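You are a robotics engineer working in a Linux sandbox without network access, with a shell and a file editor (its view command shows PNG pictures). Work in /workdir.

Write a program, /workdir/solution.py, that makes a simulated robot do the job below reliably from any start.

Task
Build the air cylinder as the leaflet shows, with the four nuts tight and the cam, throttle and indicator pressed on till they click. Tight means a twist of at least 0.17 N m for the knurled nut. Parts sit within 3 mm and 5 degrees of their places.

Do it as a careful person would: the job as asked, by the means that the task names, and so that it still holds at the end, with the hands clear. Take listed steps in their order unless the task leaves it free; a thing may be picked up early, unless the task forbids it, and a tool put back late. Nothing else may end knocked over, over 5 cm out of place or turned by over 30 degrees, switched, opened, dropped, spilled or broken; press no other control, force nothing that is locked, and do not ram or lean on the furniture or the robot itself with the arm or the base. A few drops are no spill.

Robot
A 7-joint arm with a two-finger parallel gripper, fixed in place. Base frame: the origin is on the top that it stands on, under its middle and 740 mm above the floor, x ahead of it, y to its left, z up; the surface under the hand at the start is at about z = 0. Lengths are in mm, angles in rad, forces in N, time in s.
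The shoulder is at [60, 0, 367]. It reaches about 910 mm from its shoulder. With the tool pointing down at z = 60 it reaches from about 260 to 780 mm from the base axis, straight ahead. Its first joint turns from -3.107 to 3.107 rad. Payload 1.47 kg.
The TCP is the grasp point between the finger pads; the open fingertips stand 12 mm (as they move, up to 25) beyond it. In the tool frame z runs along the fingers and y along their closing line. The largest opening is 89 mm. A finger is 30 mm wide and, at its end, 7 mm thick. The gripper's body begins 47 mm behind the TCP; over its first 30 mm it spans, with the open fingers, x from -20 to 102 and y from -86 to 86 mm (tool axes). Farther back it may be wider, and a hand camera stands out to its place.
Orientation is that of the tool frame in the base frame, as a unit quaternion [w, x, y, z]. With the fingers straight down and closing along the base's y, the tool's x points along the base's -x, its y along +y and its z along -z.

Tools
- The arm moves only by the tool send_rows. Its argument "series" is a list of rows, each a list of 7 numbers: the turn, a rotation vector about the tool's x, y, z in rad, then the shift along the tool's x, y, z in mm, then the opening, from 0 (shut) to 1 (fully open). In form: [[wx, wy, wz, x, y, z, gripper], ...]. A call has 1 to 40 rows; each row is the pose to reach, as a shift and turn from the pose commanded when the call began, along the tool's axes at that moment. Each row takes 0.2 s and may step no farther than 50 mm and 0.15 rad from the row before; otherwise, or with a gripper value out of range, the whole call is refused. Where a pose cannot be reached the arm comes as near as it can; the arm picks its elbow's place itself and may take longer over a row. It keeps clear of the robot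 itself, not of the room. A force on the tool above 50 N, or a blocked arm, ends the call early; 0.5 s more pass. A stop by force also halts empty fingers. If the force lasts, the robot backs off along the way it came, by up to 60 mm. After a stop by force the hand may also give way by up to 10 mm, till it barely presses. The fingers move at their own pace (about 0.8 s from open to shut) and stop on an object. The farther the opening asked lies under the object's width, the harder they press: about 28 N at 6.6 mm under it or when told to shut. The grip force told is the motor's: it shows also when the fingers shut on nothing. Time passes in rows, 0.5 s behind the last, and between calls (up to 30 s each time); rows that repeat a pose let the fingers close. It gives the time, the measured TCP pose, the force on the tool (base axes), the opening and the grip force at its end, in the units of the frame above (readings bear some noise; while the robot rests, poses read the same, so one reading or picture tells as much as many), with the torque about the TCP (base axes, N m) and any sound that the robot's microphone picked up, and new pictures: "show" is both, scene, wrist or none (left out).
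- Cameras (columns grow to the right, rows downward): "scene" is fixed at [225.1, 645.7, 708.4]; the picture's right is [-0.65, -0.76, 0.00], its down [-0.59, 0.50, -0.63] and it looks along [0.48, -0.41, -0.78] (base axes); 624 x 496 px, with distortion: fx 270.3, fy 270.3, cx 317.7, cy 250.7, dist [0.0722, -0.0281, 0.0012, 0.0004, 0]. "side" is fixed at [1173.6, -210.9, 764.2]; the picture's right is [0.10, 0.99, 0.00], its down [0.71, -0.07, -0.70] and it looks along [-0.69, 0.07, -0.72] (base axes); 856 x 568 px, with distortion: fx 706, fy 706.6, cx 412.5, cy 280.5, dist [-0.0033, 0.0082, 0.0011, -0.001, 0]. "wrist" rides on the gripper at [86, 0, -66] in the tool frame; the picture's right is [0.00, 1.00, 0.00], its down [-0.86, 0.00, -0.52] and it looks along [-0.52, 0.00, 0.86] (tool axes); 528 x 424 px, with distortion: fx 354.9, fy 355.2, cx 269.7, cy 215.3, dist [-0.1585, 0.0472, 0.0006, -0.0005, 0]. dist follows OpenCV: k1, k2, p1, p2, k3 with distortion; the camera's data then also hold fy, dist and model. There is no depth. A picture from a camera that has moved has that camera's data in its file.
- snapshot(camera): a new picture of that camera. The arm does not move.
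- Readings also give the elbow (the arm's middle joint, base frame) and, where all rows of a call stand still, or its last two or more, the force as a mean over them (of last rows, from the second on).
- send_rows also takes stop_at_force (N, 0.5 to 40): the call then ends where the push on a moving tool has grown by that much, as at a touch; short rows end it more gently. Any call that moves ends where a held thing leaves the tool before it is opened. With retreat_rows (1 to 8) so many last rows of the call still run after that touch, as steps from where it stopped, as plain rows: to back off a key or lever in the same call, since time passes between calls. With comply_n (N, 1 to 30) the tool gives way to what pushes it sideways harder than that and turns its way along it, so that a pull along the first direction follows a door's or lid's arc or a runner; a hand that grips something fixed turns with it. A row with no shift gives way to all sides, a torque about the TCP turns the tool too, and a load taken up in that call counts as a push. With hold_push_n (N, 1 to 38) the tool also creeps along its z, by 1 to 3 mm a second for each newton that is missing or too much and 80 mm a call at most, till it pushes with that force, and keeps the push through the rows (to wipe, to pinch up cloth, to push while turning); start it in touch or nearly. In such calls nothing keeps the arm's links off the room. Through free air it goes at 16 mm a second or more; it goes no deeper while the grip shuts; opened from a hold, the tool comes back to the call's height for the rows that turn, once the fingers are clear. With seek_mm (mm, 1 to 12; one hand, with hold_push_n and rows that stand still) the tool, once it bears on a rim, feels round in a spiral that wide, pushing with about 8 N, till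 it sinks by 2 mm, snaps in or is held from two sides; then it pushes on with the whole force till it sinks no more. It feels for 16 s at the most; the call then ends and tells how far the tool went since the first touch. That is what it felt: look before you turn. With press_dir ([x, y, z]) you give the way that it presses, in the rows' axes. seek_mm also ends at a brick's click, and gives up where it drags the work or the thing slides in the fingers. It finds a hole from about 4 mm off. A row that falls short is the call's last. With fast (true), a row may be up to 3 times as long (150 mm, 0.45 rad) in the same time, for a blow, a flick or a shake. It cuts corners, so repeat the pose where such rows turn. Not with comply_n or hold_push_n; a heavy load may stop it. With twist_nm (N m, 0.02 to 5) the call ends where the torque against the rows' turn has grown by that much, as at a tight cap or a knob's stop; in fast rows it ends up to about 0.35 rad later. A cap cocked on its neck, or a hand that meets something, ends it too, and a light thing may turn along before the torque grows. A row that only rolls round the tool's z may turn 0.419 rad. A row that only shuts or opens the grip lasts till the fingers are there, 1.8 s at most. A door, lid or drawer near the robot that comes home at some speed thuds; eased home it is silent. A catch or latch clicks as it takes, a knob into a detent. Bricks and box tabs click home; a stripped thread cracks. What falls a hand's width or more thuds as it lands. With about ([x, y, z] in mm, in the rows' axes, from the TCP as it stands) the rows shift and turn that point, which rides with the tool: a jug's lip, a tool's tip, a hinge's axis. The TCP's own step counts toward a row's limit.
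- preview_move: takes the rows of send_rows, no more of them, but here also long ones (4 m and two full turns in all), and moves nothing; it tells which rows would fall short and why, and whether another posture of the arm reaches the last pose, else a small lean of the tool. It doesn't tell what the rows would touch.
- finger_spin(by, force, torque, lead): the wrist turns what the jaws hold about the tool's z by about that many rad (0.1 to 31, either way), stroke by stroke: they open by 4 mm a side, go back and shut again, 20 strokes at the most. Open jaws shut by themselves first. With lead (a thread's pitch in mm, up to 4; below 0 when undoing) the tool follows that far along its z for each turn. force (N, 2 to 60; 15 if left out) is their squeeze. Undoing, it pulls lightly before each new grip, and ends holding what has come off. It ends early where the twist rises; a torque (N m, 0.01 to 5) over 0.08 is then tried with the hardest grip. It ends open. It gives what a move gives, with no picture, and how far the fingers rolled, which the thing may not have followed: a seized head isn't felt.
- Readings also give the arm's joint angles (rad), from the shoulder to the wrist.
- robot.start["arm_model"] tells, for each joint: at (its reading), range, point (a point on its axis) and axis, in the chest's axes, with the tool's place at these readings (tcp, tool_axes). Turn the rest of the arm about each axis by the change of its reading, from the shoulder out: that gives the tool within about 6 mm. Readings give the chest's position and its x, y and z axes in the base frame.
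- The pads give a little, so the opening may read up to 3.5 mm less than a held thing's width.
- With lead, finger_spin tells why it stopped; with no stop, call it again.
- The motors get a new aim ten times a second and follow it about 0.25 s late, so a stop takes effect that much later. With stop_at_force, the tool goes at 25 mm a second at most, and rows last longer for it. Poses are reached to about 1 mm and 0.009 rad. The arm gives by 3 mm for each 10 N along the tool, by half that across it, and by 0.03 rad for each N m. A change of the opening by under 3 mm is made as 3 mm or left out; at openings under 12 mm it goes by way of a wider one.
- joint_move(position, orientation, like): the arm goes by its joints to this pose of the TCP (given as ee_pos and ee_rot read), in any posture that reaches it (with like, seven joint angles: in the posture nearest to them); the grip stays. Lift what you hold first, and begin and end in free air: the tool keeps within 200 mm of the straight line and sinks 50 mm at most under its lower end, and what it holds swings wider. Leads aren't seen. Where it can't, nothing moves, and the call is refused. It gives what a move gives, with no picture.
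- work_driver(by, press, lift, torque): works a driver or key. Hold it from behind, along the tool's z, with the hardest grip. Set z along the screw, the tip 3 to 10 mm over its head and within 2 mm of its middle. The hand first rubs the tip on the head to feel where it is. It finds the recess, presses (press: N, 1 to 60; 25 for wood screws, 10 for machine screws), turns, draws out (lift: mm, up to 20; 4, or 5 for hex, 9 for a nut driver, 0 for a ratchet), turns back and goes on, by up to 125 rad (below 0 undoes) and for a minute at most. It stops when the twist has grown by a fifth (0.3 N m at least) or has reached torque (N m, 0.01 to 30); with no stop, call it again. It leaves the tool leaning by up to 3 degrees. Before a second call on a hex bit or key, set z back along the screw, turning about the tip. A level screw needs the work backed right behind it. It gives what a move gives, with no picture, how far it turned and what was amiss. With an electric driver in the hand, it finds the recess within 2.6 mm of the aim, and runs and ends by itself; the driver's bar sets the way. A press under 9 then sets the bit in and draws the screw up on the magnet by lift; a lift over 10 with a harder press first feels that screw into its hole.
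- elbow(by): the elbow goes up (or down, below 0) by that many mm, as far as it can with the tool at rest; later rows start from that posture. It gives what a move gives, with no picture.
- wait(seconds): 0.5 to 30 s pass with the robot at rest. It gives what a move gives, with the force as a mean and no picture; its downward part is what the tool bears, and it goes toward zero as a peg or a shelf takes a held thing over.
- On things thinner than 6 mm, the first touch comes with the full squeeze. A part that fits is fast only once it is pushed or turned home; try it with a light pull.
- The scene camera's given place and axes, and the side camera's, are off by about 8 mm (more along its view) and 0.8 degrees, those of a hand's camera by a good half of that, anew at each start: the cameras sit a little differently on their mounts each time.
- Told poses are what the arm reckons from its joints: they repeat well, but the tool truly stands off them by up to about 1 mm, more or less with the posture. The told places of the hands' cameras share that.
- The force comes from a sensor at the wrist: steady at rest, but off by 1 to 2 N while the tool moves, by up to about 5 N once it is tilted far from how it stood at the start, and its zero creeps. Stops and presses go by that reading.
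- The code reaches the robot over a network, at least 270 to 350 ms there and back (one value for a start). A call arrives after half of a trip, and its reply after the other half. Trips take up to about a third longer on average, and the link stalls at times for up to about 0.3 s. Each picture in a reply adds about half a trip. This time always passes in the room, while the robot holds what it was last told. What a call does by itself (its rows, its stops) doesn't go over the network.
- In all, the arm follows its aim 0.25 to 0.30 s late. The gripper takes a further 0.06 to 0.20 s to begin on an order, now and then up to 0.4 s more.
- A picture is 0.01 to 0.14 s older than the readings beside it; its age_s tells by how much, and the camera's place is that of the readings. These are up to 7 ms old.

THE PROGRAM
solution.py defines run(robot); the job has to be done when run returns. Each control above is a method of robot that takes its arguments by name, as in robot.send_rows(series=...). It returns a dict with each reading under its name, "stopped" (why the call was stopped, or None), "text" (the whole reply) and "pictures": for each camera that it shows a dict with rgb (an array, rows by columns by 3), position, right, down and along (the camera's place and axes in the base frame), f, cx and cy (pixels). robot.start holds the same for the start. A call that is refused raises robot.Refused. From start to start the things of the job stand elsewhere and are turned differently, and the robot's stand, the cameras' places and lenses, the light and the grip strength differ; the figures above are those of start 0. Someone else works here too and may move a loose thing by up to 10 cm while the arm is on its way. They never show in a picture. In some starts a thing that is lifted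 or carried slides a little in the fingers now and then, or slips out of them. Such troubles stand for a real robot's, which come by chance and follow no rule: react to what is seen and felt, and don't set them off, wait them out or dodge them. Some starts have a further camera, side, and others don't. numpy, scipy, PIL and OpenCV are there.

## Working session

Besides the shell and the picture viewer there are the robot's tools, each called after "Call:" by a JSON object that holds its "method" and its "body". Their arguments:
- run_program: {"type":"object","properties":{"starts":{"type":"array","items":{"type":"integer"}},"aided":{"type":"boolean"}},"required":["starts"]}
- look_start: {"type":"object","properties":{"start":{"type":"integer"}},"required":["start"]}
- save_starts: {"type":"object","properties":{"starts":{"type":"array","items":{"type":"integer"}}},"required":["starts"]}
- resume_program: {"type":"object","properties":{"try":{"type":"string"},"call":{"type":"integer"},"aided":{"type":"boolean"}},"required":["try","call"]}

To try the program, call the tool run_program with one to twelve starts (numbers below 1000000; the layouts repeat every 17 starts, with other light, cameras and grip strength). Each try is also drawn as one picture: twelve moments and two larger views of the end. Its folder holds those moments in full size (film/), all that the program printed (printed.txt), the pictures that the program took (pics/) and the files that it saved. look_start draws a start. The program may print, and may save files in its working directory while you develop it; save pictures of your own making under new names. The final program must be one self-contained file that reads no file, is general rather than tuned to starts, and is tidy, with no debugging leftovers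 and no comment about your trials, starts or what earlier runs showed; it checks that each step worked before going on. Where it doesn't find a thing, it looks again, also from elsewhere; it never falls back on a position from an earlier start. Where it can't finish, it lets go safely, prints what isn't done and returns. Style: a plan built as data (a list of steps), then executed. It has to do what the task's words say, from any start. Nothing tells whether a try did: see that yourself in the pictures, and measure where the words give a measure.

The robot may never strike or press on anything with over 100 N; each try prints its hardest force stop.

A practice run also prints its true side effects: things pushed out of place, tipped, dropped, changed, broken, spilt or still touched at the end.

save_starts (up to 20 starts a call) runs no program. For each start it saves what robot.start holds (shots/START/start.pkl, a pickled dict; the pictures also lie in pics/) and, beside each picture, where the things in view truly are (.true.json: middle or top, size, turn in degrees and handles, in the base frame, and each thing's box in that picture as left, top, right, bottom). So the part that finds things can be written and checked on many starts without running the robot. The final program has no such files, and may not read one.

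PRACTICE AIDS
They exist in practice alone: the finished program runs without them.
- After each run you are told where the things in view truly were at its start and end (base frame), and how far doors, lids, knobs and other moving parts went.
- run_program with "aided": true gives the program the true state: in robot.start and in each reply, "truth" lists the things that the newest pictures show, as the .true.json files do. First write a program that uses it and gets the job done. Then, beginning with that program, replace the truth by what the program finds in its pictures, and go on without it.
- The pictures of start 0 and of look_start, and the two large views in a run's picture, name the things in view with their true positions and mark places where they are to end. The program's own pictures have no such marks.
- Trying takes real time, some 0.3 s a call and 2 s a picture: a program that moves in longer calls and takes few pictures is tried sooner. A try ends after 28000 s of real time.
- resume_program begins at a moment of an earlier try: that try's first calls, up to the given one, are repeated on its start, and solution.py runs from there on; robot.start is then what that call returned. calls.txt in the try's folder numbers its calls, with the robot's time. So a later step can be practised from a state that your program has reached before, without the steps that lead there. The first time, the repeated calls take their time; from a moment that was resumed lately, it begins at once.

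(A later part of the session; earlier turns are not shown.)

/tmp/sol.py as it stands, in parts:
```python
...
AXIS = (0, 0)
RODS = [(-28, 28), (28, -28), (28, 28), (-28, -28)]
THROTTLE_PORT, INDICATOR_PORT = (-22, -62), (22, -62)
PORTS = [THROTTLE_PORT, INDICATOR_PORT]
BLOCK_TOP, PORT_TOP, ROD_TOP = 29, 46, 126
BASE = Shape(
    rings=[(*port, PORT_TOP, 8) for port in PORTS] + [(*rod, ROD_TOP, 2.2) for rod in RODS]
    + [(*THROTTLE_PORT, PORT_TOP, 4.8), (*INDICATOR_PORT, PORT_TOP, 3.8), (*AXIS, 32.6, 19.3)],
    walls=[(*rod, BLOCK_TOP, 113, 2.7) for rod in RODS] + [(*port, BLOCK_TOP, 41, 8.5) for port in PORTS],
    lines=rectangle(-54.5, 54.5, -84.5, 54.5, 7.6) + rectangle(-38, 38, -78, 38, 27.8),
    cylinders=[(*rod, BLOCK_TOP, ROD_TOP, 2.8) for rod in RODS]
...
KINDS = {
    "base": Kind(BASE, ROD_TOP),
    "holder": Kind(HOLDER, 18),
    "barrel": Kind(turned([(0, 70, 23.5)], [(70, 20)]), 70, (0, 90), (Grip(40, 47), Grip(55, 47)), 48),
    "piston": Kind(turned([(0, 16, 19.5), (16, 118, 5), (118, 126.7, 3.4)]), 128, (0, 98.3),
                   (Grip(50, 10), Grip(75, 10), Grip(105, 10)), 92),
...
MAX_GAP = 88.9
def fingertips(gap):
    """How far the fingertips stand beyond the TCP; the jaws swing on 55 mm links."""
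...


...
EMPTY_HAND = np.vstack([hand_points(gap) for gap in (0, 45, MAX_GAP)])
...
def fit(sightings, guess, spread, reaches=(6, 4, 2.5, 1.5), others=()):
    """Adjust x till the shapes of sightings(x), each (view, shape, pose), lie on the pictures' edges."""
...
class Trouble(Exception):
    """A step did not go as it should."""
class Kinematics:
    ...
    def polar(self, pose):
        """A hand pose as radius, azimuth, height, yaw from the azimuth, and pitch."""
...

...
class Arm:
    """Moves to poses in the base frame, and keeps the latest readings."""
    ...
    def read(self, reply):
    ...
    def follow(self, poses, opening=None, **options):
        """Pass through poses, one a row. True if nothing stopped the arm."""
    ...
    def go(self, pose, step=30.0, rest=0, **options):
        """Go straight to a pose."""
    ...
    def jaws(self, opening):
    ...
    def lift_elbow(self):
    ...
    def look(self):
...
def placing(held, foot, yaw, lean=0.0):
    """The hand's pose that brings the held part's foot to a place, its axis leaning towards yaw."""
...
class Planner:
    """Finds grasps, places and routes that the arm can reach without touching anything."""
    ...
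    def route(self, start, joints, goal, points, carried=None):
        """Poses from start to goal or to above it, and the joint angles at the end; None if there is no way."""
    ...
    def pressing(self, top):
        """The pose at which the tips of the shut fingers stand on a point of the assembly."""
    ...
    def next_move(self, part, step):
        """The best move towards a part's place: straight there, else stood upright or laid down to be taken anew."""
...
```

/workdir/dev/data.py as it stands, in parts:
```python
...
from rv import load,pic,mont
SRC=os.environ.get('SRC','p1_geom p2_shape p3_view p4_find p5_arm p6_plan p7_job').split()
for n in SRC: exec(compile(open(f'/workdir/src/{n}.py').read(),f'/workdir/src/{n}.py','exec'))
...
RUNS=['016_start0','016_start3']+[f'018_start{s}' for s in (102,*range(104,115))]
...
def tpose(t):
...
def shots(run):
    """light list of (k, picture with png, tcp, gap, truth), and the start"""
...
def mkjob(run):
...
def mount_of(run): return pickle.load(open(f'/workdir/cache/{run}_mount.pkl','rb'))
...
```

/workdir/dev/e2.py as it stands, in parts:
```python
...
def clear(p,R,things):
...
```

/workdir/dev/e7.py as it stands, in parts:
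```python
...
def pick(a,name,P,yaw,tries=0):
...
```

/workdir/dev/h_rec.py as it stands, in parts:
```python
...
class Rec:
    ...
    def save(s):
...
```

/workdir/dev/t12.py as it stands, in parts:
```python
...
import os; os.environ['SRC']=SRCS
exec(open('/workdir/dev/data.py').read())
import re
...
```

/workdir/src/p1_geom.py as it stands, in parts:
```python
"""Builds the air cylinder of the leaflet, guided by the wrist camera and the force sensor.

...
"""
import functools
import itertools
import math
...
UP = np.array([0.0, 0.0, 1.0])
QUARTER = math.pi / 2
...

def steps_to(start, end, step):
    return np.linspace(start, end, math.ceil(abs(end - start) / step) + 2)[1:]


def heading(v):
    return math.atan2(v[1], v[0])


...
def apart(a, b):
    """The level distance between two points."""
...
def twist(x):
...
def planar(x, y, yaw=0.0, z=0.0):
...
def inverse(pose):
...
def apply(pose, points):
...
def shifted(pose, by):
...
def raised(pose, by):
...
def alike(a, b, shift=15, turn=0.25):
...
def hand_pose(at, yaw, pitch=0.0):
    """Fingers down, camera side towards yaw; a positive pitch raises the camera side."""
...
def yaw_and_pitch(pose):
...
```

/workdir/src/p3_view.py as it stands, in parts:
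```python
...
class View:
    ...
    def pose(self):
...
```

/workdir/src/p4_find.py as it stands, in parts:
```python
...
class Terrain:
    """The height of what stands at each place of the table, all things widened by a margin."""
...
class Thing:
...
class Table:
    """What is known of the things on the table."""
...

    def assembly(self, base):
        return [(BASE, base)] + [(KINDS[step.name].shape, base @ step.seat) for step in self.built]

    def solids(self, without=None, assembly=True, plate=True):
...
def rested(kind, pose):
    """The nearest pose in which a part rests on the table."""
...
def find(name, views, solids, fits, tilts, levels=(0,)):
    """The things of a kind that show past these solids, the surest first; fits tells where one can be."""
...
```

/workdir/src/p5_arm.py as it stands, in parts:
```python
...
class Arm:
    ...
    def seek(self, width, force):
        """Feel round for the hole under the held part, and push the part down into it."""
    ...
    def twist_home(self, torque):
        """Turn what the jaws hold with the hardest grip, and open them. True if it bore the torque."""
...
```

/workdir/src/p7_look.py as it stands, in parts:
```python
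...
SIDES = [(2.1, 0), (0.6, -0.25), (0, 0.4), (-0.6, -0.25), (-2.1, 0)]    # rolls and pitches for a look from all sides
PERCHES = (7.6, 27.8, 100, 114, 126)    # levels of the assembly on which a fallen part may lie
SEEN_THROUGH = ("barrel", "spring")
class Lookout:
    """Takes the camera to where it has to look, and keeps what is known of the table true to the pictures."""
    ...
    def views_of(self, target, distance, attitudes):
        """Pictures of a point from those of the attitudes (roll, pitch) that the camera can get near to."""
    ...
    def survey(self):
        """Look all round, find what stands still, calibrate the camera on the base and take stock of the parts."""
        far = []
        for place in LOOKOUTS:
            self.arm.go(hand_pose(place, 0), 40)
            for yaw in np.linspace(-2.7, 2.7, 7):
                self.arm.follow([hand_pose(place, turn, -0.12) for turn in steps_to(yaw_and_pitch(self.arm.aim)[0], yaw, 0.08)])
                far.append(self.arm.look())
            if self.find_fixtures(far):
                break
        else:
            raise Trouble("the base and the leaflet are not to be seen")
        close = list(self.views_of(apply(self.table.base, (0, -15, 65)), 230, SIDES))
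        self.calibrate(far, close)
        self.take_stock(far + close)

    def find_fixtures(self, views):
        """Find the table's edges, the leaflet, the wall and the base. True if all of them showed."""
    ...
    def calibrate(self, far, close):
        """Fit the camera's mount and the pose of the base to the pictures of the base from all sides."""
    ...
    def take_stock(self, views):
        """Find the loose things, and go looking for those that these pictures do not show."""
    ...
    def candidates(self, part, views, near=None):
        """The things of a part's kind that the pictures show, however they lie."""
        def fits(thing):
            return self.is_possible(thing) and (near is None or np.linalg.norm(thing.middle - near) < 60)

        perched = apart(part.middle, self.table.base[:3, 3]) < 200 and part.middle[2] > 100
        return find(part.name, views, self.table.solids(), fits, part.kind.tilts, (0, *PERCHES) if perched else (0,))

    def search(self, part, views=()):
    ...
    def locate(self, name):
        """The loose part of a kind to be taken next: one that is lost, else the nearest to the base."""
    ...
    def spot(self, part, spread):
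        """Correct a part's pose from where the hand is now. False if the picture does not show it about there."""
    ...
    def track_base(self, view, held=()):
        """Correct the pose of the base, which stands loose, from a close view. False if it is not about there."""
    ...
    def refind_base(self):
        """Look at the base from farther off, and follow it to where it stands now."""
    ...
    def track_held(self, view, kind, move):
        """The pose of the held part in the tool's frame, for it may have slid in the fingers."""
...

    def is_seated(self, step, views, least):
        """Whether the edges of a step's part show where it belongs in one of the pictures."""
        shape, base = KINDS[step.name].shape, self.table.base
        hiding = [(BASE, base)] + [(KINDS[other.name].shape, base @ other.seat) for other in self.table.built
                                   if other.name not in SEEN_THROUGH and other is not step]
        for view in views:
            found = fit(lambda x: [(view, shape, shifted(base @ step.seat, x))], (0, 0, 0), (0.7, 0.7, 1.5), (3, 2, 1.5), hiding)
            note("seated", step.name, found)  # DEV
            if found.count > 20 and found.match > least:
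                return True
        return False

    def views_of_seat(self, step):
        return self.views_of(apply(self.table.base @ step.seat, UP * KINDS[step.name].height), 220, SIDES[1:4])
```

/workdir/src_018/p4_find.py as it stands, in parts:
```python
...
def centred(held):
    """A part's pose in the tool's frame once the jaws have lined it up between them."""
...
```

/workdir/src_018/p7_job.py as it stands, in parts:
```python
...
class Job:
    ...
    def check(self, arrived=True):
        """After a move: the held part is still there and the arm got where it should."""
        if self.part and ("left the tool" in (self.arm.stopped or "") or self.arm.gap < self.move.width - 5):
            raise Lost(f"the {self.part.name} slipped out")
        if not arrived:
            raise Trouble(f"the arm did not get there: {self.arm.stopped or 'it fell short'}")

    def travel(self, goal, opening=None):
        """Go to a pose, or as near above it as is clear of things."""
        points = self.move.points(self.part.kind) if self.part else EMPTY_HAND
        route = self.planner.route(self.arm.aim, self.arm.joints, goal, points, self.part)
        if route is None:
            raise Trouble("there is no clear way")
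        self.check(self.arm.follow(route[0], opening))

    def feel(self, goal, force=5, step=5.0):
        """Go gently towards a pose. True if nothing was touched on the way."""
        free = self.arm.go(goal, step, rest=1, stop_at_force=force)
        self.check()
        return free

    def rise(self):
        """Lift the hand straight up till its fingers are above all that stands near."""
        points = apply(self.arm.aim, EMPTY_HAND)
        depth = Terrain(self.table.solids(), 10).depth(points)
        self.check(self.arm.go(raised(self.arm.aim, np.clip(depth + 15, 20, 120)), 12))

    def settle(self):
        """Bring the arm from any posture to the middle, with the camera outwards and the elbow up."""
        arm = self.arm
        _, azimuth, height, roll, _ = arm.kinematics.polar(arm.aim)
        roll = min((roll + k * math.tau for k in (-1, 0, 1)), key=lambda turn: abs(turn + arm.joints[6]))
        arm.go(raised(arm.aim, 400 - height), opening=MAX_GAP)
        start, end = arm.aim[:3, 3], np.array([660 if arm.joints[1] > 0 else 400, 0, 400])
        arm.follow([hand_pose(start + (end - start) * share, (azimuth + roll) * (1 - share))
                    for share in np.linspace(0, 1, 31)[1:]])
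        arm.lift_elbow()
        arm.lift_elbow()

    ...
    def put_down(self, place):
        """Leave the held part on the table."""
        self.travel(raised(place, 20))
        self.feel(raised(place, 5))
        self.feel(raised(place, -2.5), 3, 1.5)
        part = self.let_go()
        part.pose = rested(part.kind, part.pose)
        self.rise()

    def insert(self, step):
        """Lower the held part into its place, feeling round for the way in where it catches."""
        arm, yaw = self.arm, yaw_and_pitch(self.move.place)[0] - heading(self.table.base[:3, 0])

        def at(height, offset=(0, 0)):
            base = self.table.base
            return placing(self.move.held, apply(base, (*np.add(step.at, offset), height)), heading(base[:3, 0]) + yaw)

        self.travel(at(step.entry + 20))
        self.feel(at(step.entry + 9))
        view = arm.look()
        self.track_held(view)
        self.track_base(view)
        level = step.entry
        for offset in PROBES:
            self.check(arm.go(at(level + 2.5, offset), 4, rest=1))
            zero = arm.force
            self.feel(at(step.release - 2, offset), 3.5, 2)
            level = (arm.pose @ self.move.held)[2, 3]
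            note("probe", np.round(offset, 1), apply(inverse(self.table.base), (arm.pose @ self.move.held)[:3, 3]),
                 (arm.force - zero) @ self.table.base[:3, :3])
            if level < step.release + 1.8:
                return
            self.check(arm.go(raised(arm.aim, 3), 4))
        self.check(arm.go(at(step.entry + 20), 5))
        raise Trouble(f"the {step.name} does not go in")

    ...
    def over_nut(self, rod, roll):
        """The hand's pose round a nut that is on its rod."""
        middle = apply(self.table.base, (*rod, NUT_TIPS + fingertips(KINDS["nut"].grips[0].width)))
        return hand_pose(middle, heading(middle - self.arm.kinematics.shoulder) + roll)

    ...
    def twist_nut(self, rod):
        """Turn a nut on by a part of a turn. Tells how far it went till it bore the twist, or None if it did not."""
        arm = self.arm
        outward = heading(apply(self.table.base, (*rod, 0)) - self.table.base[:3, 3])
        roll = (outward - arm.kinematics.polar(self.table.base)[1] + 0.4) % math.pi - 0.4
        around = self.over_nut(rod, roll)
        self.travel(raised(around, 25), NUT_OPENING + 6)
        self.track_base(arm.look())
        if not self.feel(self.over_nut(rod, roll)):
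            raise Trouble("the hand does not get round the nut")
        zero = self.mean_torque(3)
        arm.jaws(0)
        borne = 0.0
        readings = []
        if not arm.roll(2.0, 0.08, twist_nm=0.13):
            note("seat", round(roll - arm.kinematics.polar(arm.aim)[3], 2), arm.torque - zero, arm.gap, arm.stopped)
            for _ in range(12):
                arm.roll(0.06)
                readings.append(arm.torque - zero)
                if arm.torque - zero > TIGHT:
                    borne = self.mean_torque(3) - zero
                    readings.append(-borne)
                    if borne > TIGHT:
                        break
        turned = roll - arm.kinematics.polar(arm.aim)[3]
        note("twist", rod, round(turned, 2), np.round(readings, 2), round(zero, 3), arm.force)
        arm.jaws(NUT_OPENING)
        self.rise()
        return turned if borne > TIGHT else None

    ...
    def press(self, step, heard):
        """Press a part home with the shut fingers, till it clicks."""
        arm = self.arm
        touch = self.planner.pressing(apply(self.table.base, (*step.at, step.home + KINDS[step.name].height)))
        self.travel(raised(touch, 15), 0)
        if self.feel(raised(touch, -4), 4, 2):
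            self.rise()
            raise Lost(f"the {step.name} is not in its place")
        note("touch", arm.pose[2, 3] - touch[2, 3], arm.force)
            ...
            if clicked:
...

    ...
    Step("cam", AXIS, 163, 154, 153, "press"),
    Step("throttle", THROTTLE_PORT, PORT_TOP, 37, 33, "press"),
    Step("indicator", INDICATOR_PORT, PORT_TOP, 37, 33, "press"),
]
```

```bash
cd /workdir && cat > dev/ed.py <<'EOF'
def edit(path,*pairs):
    path='/workdir/'+path; s=open(path).read()
    for a,b in pairs:
        assert s.count(a)==1,(s.count(a),a)
        s=s.replace(a,b)
    open(path,'w').write(s)
def between(path,a,b,new):
    path='/workdir/'+path; s=open(path).read(); assert s.count(a)==1,(s.count(a),a)
    i=s.index(a); j=s.index(b,i+1) if b else len(s)
    open(path,'w').write(s[:i]+new+s[j:])
EOF
PYTHONPATH=dev python - <<'EOF'
from ed import *
between('src/p1_geom.py','def steps_to','def heading','')
edit('src/p1_geom.py',("import functools\n","import contextlib\nimport functools\n"))
edit('src/p7_look.py',('''                self.arm.follow([hand_pose(place, turn, -0.12) for turn in steps_to(yaw_and_pitch(self.arm.aim)[0], yaw, 0.08)])
''','''                self.arm.go(hand_pose(place, yaw, -0.12), 40)
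'''),('''        perched = apart(part.middle, self.table.base[:3, 3]) < 200 and part.middle[2] > 100
        return find(part.name, views, self.table.solids(), fits, part.kind.tilts, (0, *PERCHES) if perched else (0,))
''','''        perches = [level for level in PERCHES if level < part.middle[2] and apart(part.middle, self.table.base[:3, 3]) < 200]
        return find(part.name, views, self.table.solids(), fits, part.kind.tilts, [0, *perches])
'''))
between('src/p7_look.py','    def is_seated','    def views_of_seat','''    def is_seated(self, step, views, least, lifts=(0,)):
        """Whether the edges of a step's part show where it belongs, or by a lift above it, in one of the pictures."""
        shape, base = KINDS[step.name].shape, self.table.base
        hiding = [(BASE, base)] + [(KINDS[other.name].shape, base @ other.seat) for other in self.table.built
                                   if other.name not in SEEN_THROUGH and other is not step]
        for view in views:
            for lift in lifts:
                found = fit(lambda x: [(view, shape, shifted(base @ step.seat, x))], (0, 0, lift), (0.7, 0.7, 1.5), (3, 2, 1.5), hiding)
                note("seated", step.name, found)  # DEV
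                if found.count > 20 and found.match > least:
                    return True
        return False

''')
EOF
git mv -k src/p7_job.py src/p8_job.py 2>/dev/null; rm -f src/p7_job.py; cat > src/p8_job.py <<'EOF'
# ---------------------------------------------------------------- the job

TRIES = 5               # of one step
HANDLINGS = 7           # how often a part is reached for in one try
NUT_TIPS = 124.5        # the height of the fingertips round a nut
NUT_OPENING = 26.5      # that lets the fingers swing past the cap's boss
NUT_SWING = 2.6         # of the hand, either way from its azimuth
NUT_ROUNDS = 4
NUT_GIVE = 0.35         # a nut that turns farther than this till it meets the cap was loose
SEATED, TIGHT = 0.13, 0.25      # twists; 0.17 is asked for


class Job:
    """The actions that the plan is made of. Each checks its own outcome and raises Trouble if that is amiss."""

    def __init__(self, robot):
        self.arm = Arm(robot)
        self.table = Table()
        self.planner = Planner(self.arm, self.table)
        self.lookout = Lookout(self.arm, self.table, self.planner)
        self.part = self.move = None    # what the hand holds, and how

    # ---- moving

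    def check(self, arrived=True):
        """After a move: the held part is still there, and the arm got where it should."""
        if self.part and ("left the tool" in self.arm.stopped or self.arm.gap < self.move.width - 5):
            part, self.part = self.part, None
            part.pose, part.lost = self.arm.pose @ self.move.held, True
            raise Trouble(f"the {part.name} slipped out")
        if not arrived:
            raise Trouble(f"the arm did not get there: {self.arm.stopped or 'it fell short'}")

    def travel(self, goal, opening=None):
        """Go to a pose, or as near above it as is clear of things."""
        points = self.move.points(self.part.kind) if self.part else EMPTY_HAND
        poses, _ = self.planner.route(self.arm.aim, self.arm.joints, goal, points, self.part)
        self.check(self.arm.follow(poses, opening))

    def feel(self, goal, force=5, step=5.0):
        """Go gently towards a pose. True if nothing was touched on the way."""
        free = self.arm.go(goal, step, rest=1, stop_at_force=force)
        self.check()
        return free

    def rise(self):
        """Lift the hand straight up till its fingers are above all that stands near."""
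        depth = Terrain(self.table.solids(), 10).depth(apply(self.arm.aim, EMPTY_HAND))
        self.check(self.arm.go(raised(self.arm.aim, np.clip(depth + 15, 20, 120)), 12))

    def settle(self):
        """Bring the arm from any posture to the middle, with the camera outwards and the elbow up."""
        arm = self.arm
        _, azimuth, height, roll, _ = arm.kinematics.polar(arm.aim)
        roll = min((roll + k * math.tau for k in (-1, 0, 1)), key=lambda turn: abs(turn + arm.joints[6]))
        arm.go(raised(arm.aim, 400 - height), opening=MAX_GAP)
        start, end = arm.aim[:3, 3], np.array([660 if arm.joints[1] > 0 else 400, 0, 400])
        arm.follow([hand_pose(start + (end - start) * share, (azimuth + roll) * (1 - share))
                    for share in np.linspace(0, 1, 31)[1:]])
        arm.lift_elbow()
        arm.lift_elbow()

    # ---- handling

    def take(self, part, move):
        """Pick a part up. False if that did not come off, so that it has to be looked at and planned anew."""
        arm, planned = self.arm, part.pose
        part.failed.append(move.pick)
        self.travel(raised(move.entry, 60), MAX_GAP)
        if not self.lookout.spot(part, 3.0):
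            return False
        change = part.pose @ inverse(planned)
        if not alike(change @ move.pick, move.pick, 6, 0.15):
            part.failed.pop()
            return False
        move = replace(move, pick=change @ move.pick, entry=change @ move.entry)
        arm.jaws(move.opening)
        if self.feel(move.entry) and (alike(move.entry, move.pick) or self.feel(move.pick)) and self.lookout.spot(part, 2.0):
            held = centred(inverse(arm.pose) @ part.pose)
            arm.jaws(0)
            note("H", held[:3, 3], move.held[:3, 3], arm.gap)  # DEV
            if abs(arm.gap - move.width + 1) < 3.5:
                self.part, self.move = part, replace(move, held=held)
                part.failed.clear()
                if self.feel(raised(move.pick, 8), 12):
                    self.check(arm.go(raised(move.entry, 22), 8))
                    self.move = replace(self.move, held=self.lookout.track_held(arm.look(), part.kind, self.move))
                    return True
                self.part = None
            arm.jaws(move.opening)
        note("not taken", arm.stopped, arm.gap)  # DEV
        part.lost = True
        arm.go(arm.aim @ inverse(move.pick) @ move.entry, 10)
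        self.rise()
        return False

    def put_down(self, place):
        """Leave the held part on the table."""
        self.travel(raised(place, 20))
        if self.feel(raised(place, 5)):
            self.feel(raised(place, -2.5), 3, 1.5)
        part, self.part = self.part, None
        part.pose = rested(part.kind, self.arm.pose @ self.move.held)
        self.arm.jaws(self.move.opening)
        self.rise()

    def insert(self, step):
        """Lower the held part into its place, feeling round for the way in where it catches."""
        arm, table, lookout, kind = self.arm, self.table, self.lookout, self.part.kind
        yaw = yaw_and_pitch(self.move.place)[0] - heading(table.base[:3, 0])

        def at(height):
            return placing(self.move.held, apply(table.base, (*step.at, height)), heading(table.base[:3, 0]) + yaw)

        def level():
            return (arm.pose @ self.move.held)[2, 3]

        self.travel(at(step.entry + 20))
        for width in (4, 6, 6):
            self.feel(at(step.entry + 9))
            view = arm.look()
            self.move = replace(self.move, held=lookout.track_held(view, kind, self.move))
            if not lookout.track_base(view, [(kind.shape, view.tool @ self.move.held)]):
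                raise Trouble("the base is not where it was")
            if self.feel(at(step.entry + 2.5), 5, 4):
                self.feel(at(step.release - 2), 3.5, 2)
            note("probe", apply(inverse(table.base), (arm.pose @ self.move.held)[:3, 3]), arm.force)  # DEV
            if level() > step.release + 1.8:
                arm.seek(width, 8)
                note("seek", apply(inverse(table.base), (arm.pose @ self.move.held)[:3, 3]), arm.force, arm.stopped)  # DEV
                self.check()
            if level() < step.release + 1.8:
                return
            self.check(arm.go(raised(arm.aim, step.entry + 12 - level()), 5))
        raise Trouble(f"the {step.name} does not go in")

    def bring(self, step):
        """Take a step's part, by way of the table where one grasp does not do, and lower it into its place."""
        for _ in range(HANDLINGS):
            part = self.lookout.locate(step.name)
            self.arm.lift_elbow()
            move = self.planner.next_move(part, step)
            note("move", step.name, self.arm.kinematics.polar(move.pick), self.arm.kinematics.polar(move.place), move.final)  # DEV
            if not self.take(part, move):
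                continue
            if move.final:
                self.insert(step)
                self.part = None
                self.table.build(part, step)
                return
            self.put_down(move.place)
        raise Trouble(f"the {step.name} cannot be taken up rightly")

    def let_go(self, spare):
        self.arm.jaws(self.arm.gap + spare)
        self.rise()

    def confirm(self, step):
        """See that a step's part sits in its place."""
        views = itertools.chain([self.arm.look()], self.lookout.views_of_seat(step))
        if not self.lookout.is_seated(step, views, 0.36):
            self.table.unbuild(step)
            raise Trouble(f"the {step.name} is not in its place")

    # ---- nuts

    def round_nut(self, rod, roll):
        """The hand's pose round a nut that is on its rod."""
        middle = apply(self.table.base, (*rod, NUT_TIPS + fingertips(KINDS["nut"].grips[0].width)))
        return hand_pose(middle, heading(middle - self.arm.kinematics.shoulder) + roll)

    def reach_nut(self, rod):
        """Bring the open fingers round a nut, at the sides where there is most room. Gives the hand's roll."""
        outward = heading(apply(self.table.base, (*rod, 0)) - self.table.base[:3, 3])
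        roll = (outward - self.arm.kinematics.polar(self.table.base)[1] + 0.5 + QUARTER) % math.pi - QUARTER
        self.travel(raised(self.round_nut(rod, roll), 25), NUT_OPENING + 6)
        self.lookout.track_base(self.arm.look())
        if not self.feel(self.round_nut(rod, roll)):
            raise Trouble("the hand does not get round the nut")
        return roll

    def run_down(self, rod, most, rolls, speed):
        """Turn the nut between the fingers in strokes between two rolls of the hand, till it meets the cap.

        Tells how far it went, which is most at the most.
        """
        arm, turned = self.arm, 0.0
        while True:
            before = arm.kinematics.polar(arm.aim)[3]
            arm.jaws(0)
            if abs(arm.gap - KINDS["nut"].grips[0].width + 1) > 3.5:
                raise Trouble("there is no nut between the fingers")
            seated = not arm.roll(min(before - rolls[1], most - turned), speed, twist_nm=SEATED)
            after = arm.kinematics.polar(arm.aim)[3]
            turned += before - after
            note("stroke", round(turned, 2), arm.force, arm.gap, arm.stopped[:25])  # DEV
            if seated or turned > most - 0.1:
                return turned
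            arm.roll(after - rolls[0], opening=NUT_OPENING)
            arm.go(self.round_nut(rod, rolls[0]), 3)

    def tighten_nut(self, rod):
        """Turn a nut till it bears the full twist. True if it does and was no longer loose."""
        roll = self.reach_nut(rod)
        turned = self.run_down(rod, 12, (roll, roll - 1), 0.1)
        if turned > NUT_GIVE:
            self.arm.jaws(NUT_OPENING)
            self.arm.go(self.round_nut(rod, roll))
        tight = self.arm.twist_home(TIGHT)
        note("twist", rod, turned, self.arm.stopped, self.arm.gap)  # DEV
        self.rise()
        return tight and turned < NUT_GIVE

    # ---- the actions of the plan

    def survey(self, step):
        self.settle()
        self.lookout.survey()

    def set_in(self, step):
        if step not in self.table.built:
            self.bring(step)
            self.let_go(12)
        self.confirm(step)

    def screw_on(self, step):
        if step in self.table.built:
            self.reach_nut(step.at)
        else:
            self.bring(step)
        self.run_down(step.at, step.turn, (NUT_SWING, -NUT_SWING), 0.4)
        self.let_go(5)
        self.confirm(step)

    def tighten(self, step):
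        """Tighten the nuts crosswise, so that the cap stays level, till a further round finds them all tight."""
        for number in range(NUT_ROUNDS):
            held = [self.tighten_nut(rod) for rod in RODS]
            if number and all(held):
                return
        raise Trouble("the nuts do not stay tight")

    def press_on(self, step):
        """Set a part in and press it home with the shut fingers, till it clicks."""
        arm = self.arm
        if step not in self.table.built:
            self.bring(step)
            self.let_go(12)
        touch = self.planner.pressing(apply(self.table.base @ step.seat, UP * KINDS[step.name].height))
        self.travel(raised(touch, 15), 0)
        if self.feel(raised(touch, -4), 4, 2):
            self.table.unbuild(step)
            raise Trouble(f"the {step.name} is not in its place")
        note("touch", arm.pose[2, 3] - touch[2, 3], arm.force)  # DEV
        for force in (28, 36):
            arm.go(raised(arm.aim, -22), 1, stop_at_force=force)
            note("pressed", arm.pose[2, 3] - touch[2, 3], arm.force, arm.clicks)  # DEV
            arm.go(raised(touch, 2), 3)
            if arm.clicks:
                break
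        self.rise()
        if not arm.clicks:
            raise Trouble(f"the {step.name} does not click")
        self.confirm(step)

    def stand_back(self, step):
        """Move the hand clear, and see that the parts that show from outside are still in their places."""
        views = list(self.lookout.views_of(apply(self.table.base, (0, -15, 100)), 280, SIDES[::2]))
        self.check(self.arm.go(raised(self.arm.aim, 40)))
        outside = [done for done in self.table.built if done.home > 90 or done.at in PORTS]
        missing = [done.name for done in outside if not self.lookout.is_seated(done, views, 0.3)]
        if missing:
            raise Trouble(f"not seen in place: {', '.join(missing)}")

    # ---- trouble

    def clear_hand(self):
        """Put back what the hand holds, and lift the hand clear."""
        if self.part:
            self.put_down(raised(self.move.entry, self.move.pick[2, 3] - self.move.entry[2, 3]))
        else:
            self.let_go(8)

    def recover(self, step):
        """Clear the hand, make sure of the base, and see whether a lost part has fallen into its place."""
        table = self.table
        self.clear_hand()
        if step.action is Job.survey:
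            return
        self.lookout.refind_base()
        for part in table.loose:
            if part.lost and part.name == step.name and apart(part.middle, (table.base @ step.seat)[:3, 3]) < 30:
                if self.lookout.is_seated(step, self.lookout.views_of_seat(step), 0.5, (0, 3, 6)):
                    table.build(part, step)
                    return

    def perform(self, step):
        """Do a step, trying again after trouble. Gives None once it is done, else what went wrong last."""
        trouble, self.arm.clicks = None, 0
        for _ in range(TRIES):
            try:
                if trouble:
                    self.recover(step)
                step.action(self, step)
                return None
            except Trouble as error:
                trouble = error
                note("TROUBLE", trouble)  # DEV
        return trouble


# ---------------------------------------------------------------- the plan

@dataclass(frozen=True)
class Step:
    """One thing to do. Places are in the frame of the base, and heights are those of the part's foot."""
    action: object
    name: str
    at: tuple = AXIS
    entry: float = 0        # where the part first meets the assembly
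    release: float = 0      # where the hand has done lowering it
    home: float = 0
    turn: float = 0         # how far a nut is run down at the most
    needed: bool = True     # by the steps that follow

    @property
    def seat(self):
        return planar(*self.at, 0, self.home)

    def __str__(self):
        return f"{self.action.__name__.replace('_', ' ')}: {self.name}"


PLAN = [
    Step(Job.survey, "table"),
    Step(Job.set_in, "barrel", AXIS, 35, 30, 30),
    Step(Job.set_in, "piston", AXIS, 100, 35, 35),
    Step(Job.set_in, "sleeve", AXIS, 163, 97, 51),
    Step(Job.set_in, "spring", AXIS, 163, 78, 51),
    Step(Job.set_in, "cap", AXIS, 163, 95, 95),
    # The first nut stops just short of the cap, which it would tip if it bore on it alone.
    Step(Job.screw_on, "nut", RODS[0], ROD_TOP, 120, 114, turn=35.5),
    *(Step(Job.screw_on, "nut", rod, ROD_TOP, 120, 114, turn=50) for rod in RODS[1:]),
    Step(Job.tighten, "nuts"),
    Step(Job.set_in, "bush", AXIS, 163, 116, 116),
    Step(Job.press_on, "cam", AXIS, 163, 154, 153, needed=False),
    Step(Job.press_on, "throttle", THROTTLE_PORT, PORT_TOP, 37, 32, needed=False),
    Step(Job.press_on, "indicator", INDICATOR_PORT, PORT_TOP, 37, 32, needed=False),
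    Step(Job.stand_back, "cylinder"),
]


def run(robot):
    job, undone = Job(robot), list(PLAN)
    for step in PLAN:
        trouble = job.perform(step)
        note("DONE", str(step), trouble)  # DEV
        if trouble is None:
            undone.remove(step)
            continue
        print(f"Gave up on '{step}': {trouble}.")
        for _ in range(2):
            with contextlib.suppress(Trouble):
                job.clear_hand()
        if step.needed:
            break
    print("Not done: " + "; ".join(map(str, undone)) if undone else "The air cylinder is built.")
EOF
PYTHONPATH=dev python - <<'EOF'
from ed import *
edit('src/p4_find.py',('''    def assembly(self, base):''','''    def build(self, part, step):
        self.loose.remove(part)
        self.built.append(step)

    def unbuild(self, step):
        self.built.remove(step)
        self.loose.append(Thing(step.name, self.base @ step.seat, lost=True))

    def assembly(self, base):'''))
edit('dev/data.py',("p6_plan p7_job","p6_plan p7_look p8_job"))
EOF
cat > mk.sh <<'EOF'
#!/bin/sh
# dev build: sources + recorder + extras;   "final": sources without DEV lines
if [ "$1" = final ]; then cat src/p[1-8]*.py | grep -v '# DEV$' > /tmp/sol.py
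else cat src/p[1-8]*.py dev/h_rec.py dev/stub.py "$@" > /tmp/sol.py; fi
cp /tmp/sol.py solution.py; python -c "import solution"
EOF
cat > dev/stub.py <<'EOF'

ROBOT=None; NOTES=[]
def note(tag,*a):
    R=ROBOT; NOTES.append(f'[{R.n} t={R.t:.0f} rt={_tm.time()-R.t0:.0f} cpu={_tm.process_time()-R.c0:.0f}] '+' '.join(map(str,(tag,*a))))
    if tag in('TROUBLE',): print(NOTES[-1][:160])
def tname(t): return t['name'].split()[-1]
def lasttruth():
    return next((e[2].get('truth',[]) for e in ROBOT.log[::-1] if isinstance(e[2],dict) and e[0]=='snapshot'),[])
_run=run
def run(robot):
    global ROBOT
    ROBOT=Rec(robot); ROBOT.c0=_tm.process_time()
    try: _run(ROBOT)
    except BaseException: _tb.print_exc(); NOTES.append(_tb.format_exc())
    open('notes.txt','w').write('\n'.join(NOTES)+'\n'); print(f'calls {ROBOT.n} t {ROBOT.t:.0f} rt {_tm.time()-ROBOT.t0:.0f}')
    ROBOT.save()
EOF
./mk.sh && cat > dev/t14.py <<'EOF'
# survey offline
exec(open('/workdir/dev/data.py').read())
N=[]
def note(*a): N.append(a)
for run in sys.argv[1:] or RUNS:
    job=mkjob(run); n=mount_of(run)[2]; V=list(views(run,7+n,False,job.arm.camera)); t0=time.time(); N.clear()
    T={tname(t)+(str(t['centre']) if tname(t)=='nut' else ''):t for s in shots(run)[0][:len(V)] for t in s[4]}
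    lo=job.lookout; ok=lo.find_fixtures(V[:7]); lo.calibrate(V[:7],V[7:]); lo.search=lambda p,v:N.append(('SEARCH',p.name)); lo.take_stock(V)
    out=[]
    for th in job.table.loose:
        if th.lost: out.append(th.name+' LOST'); continue
        t=min((t for t in T.values() if tname(t)==th.name),key=lambda t:apart(t['centre'],th.middle)); e=apart(t['centre'],th.middle)
        out.append(f'{th.name[:3]} {th.info[1]:.2f}/{th.info[2]:.2f}'+(f' e{e:.0f}' if e>2.5 else ''))
    extra=[(a[1],a[2][-1][1]) for a in N if a[0]=='stock' and len(a[2])>KINDS[a[1]].count]
    c=[a for a in N if a[0]=='calib'][0]
    print(run[-3:],ok,c[1],round(c[2].match,2),(inverse(tpose(T['base']))@job.table.base)[:2,3].round(1),f'{time.time()-t0:.0f}s',' '.join(out),extra,flush=True)
EOF
time python dev/t14.py
```

```text
rt0 True 5 0.71 [ 0.3 -0.5] 26s hol 0.78/0.89 cap 0.92/0.91 pis 0.88/0.70 cam 0.80/0.79 sle 0.66/0.89 bar 0.90/0.70 ind 0.66/0.65 thr 0.75/0.66 bus 0.89/0.84 spr 0.88/0.59 nut 0.84/0.81 nut 0.79/0.80 nut 0.76/0.84 nut 0.75/0.77 [('holder', array([0.91, 0.6 , 0.57, 5.  ]))]
rt3 True 5 0.73 [0.7 0.1] 22s hol 0.75/0.93 cap 0.94/0.90 pis 0.83/0.74 cam 0.83/0.65 sle 0.64/0.95 bar 0.68/0.88 ind 0.78/0.63 thr 0.80/0.69 bus 0.79/0.81 spr 0.89/0.70 nut 0.83/0.87 nut 0.75/0.91 nut 0.65/0.86 nut 0.63/0.83 []
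102 True 5 0.7 [ 1.3 -0.9] 23s hol 0.78/0.80 cap 0.91/0.88 e3 pis 0.89/0.61 cam 0.81/0.70 sle 0.68/0.80 bar 0.90/0.66 e3 ind 0.68/0.68 thr 0.77/0.64 bus 0.87/0.68 spr 0.88/0.64 nut 0.80/0.74 nut 0.77/0.77 nut 0.73/0.77 nut 0.73/0.74 [('throttle', array([0.67, 0.51, 0.52, 1.  ]))]
104 True 5 0.65 [-0.7  0.3] 26s hol 0.80/0.79 cap 0.94/0.89 pis 0.61/0.77 cam 0.85/0.70 sle 0.70/0.92 bar 0.76/0.87 ind 0.74/0.58 thr 0.78/0.64 bus 0.83/0.87 e3 spr 0.87/0.66 nut 0.83/0.85 nut 0.78/0.91 nut 0.76/0.90 nut 0.74/0.88 [('holder', array([0.8 , 0.56, 0.43, 7.  ]))]
105 True 5 0.72 [0.  0.3] 17s hol 0.73/0.89 cap 0.95/0.88 pis 0.80/0.80 cam 0.82/0.68 sle 0.58/0.94 bar 0.62/0.89 ind 0.73/0.64 thr 0.80/0.70 bus 0.56/0.80 spr 0.89/0.64 nut 0.81/0.83 nut 0.73/0.88 nut 0.60/0.91 nut 0.61/0.83 []
106 True 5 0.74 [-0.1 -0.4] 16s hol 0.69/0.95 cap 0.89/0.90 pis 0.74/0.81 cam 0.85/0.70 sle 0.60/0.94 bar 0.91/0.78 ind 0.74/0.65 thr 0.80/0.64 bus 0.90/0.82 spr 0.90/0.62 nut 0.77/0.90 nut 0.74/0.92 nut 0.75/0.86 nut 0.64/0.93 []
107 True 5 0.74 [-1.1 -1.1] 23s hol 0.75/0.96 e3 cap 0.94/0.83 e3 pis 0.85/0.75 cam 0.74/0.66 sle 0.75/0.86 bar 0.90/0.71 e4 ind 0.67/0.59 e3 thr 0.78/0.63 bus 0.90/0.74 spr 0.85/0.59 nut 0.79/0.80 e3 nut 0.77/0.77 nut 0.72/0.68 e3 nut 0.62/0.87 [('holder', array([0.73, 0.51, 0.39, 6.  ])), ('throttle', array([0.74, 0.47, 0.48, 5.  ]))]
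108 True 5 0.69 [0.1 0.5] 22s hol 0.86/0.90 cap 0.95/0.91 pis 0.74/0.74 cam 0.82/0.75 sle 0.61/0.92 bar 0.92/0.76 ind 0.73/0.62 thr 0.78/0.68 bus 0.79/0.83 spr 0.83/0.69 nut 0.82/0.83 nut 0.78/0.85 nut 0.79/0.84 nut 0.70/0.86 [('holder', array([0.9 , 0.63, 0.55, 3.  ]))]
109 True 5 0.62 [0.8 0.1] 26s hol 0.69/0.79 cap 0.89/0.84 pis 0.66/0.73 cam 0.79/0.62 sle 0.74/0.82 bar 0.79/0.59 ind 0.77/0.51 thr 0.81/0.61 bus 0.91/0.76 spr 0.91/0.48 nut 0.80/0.77 nut 0.73/0.82 nut 0.67/0.85 nut 0.71/0.73 []
110 True 4 0.57 [-1.6  1. ] 25s hol 0.78/0.58 e5 cap 0.92/0.76 e4 pis 0.62/0.55 cam 0.78/0.59 e3 sle 0.68/0.72 e6 bar 0.89/0.64 e4 ind 0.76/0.53 e3 thr 0.78/0.63 e4 bus 0.51/0.54 spr 0.87/0.56 e3 nut 0.83/0.59 e4 nut 0.74/0.60 nut 0.71/0.57 e3 nut 0.68/0.62 []
111 True 5 0.71 [-0.5  0.3] 24s hol 0.81/0.84 cap 0.92/0.90 pis 0.84/0.75 cam 0.83/0.72 sle 0.75/0.94 bar 0.87/0.70 ind 0.73/0.54 thr 0.84/0.70 bus 0.89/0.82 spr 0.89/0.62 nut 0.86/0.88 nut 0.85/0.80 nut 0.82/0.84 nut 0.75/0.86 []
112 True 4 0.66 [-0.3  0.1] 21s hol 0.74/0.79 cap 0.92/0.87 pis 0.79/0.70 cam 0.78/0.58 sle 0.67/0.79 bar 0.85/0.59 ind 0.72/0.46 thr 0.79/0.61 bus 0.88/0.85 spr 0.84/0.49 nut 0.79/0.72 nut 0.76/0.77 nut 0.72/0.74 nut 0.69/0.69 [('holder', array([0.82, 0.55, 0.46, 9.  ]))]
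113 True 3 0.7 [0.  0.6] 15s hol 0.82/0.82 cap 0.91/0.90 pis 0.78/0.78 cam 0.71/0.85 sle 0.65/0.94 bar 0.89/0.79 ind 0.62/0.64 thr 0.81/0.72 bus 0.62/0.83 spr 0.87/0.65 nut 0.72/0.88 nut 0.65/0.90 nut 0.58/0.96 nut LOST [('throttle', array([0.54, 0.46, 0.37, 1.  ]))]
114 True 5 0.63 [0.1 0.4] 20s hol 0.82/0.71 cap 0.94/0.84 e3 pis 0.77/0.87 e3 cam 0.82/0.51 sle 0.76/0.65 bar 0.90/0.57 ind 0.72/0.54 e4 thr 0.77/0.49 bus 0.81/0.58 e3 spr 0.89/0.63 e3 nut 0.76/0.68 nut 0.67/0.73 e3 nut 0.66/0.70 nut 0.63/0.68 [('holder', array([0.91, 0.63, 0.5 , 8.  ]))]
real	5m9.282s
user	5m19.571s
sys	0m1.767s
```

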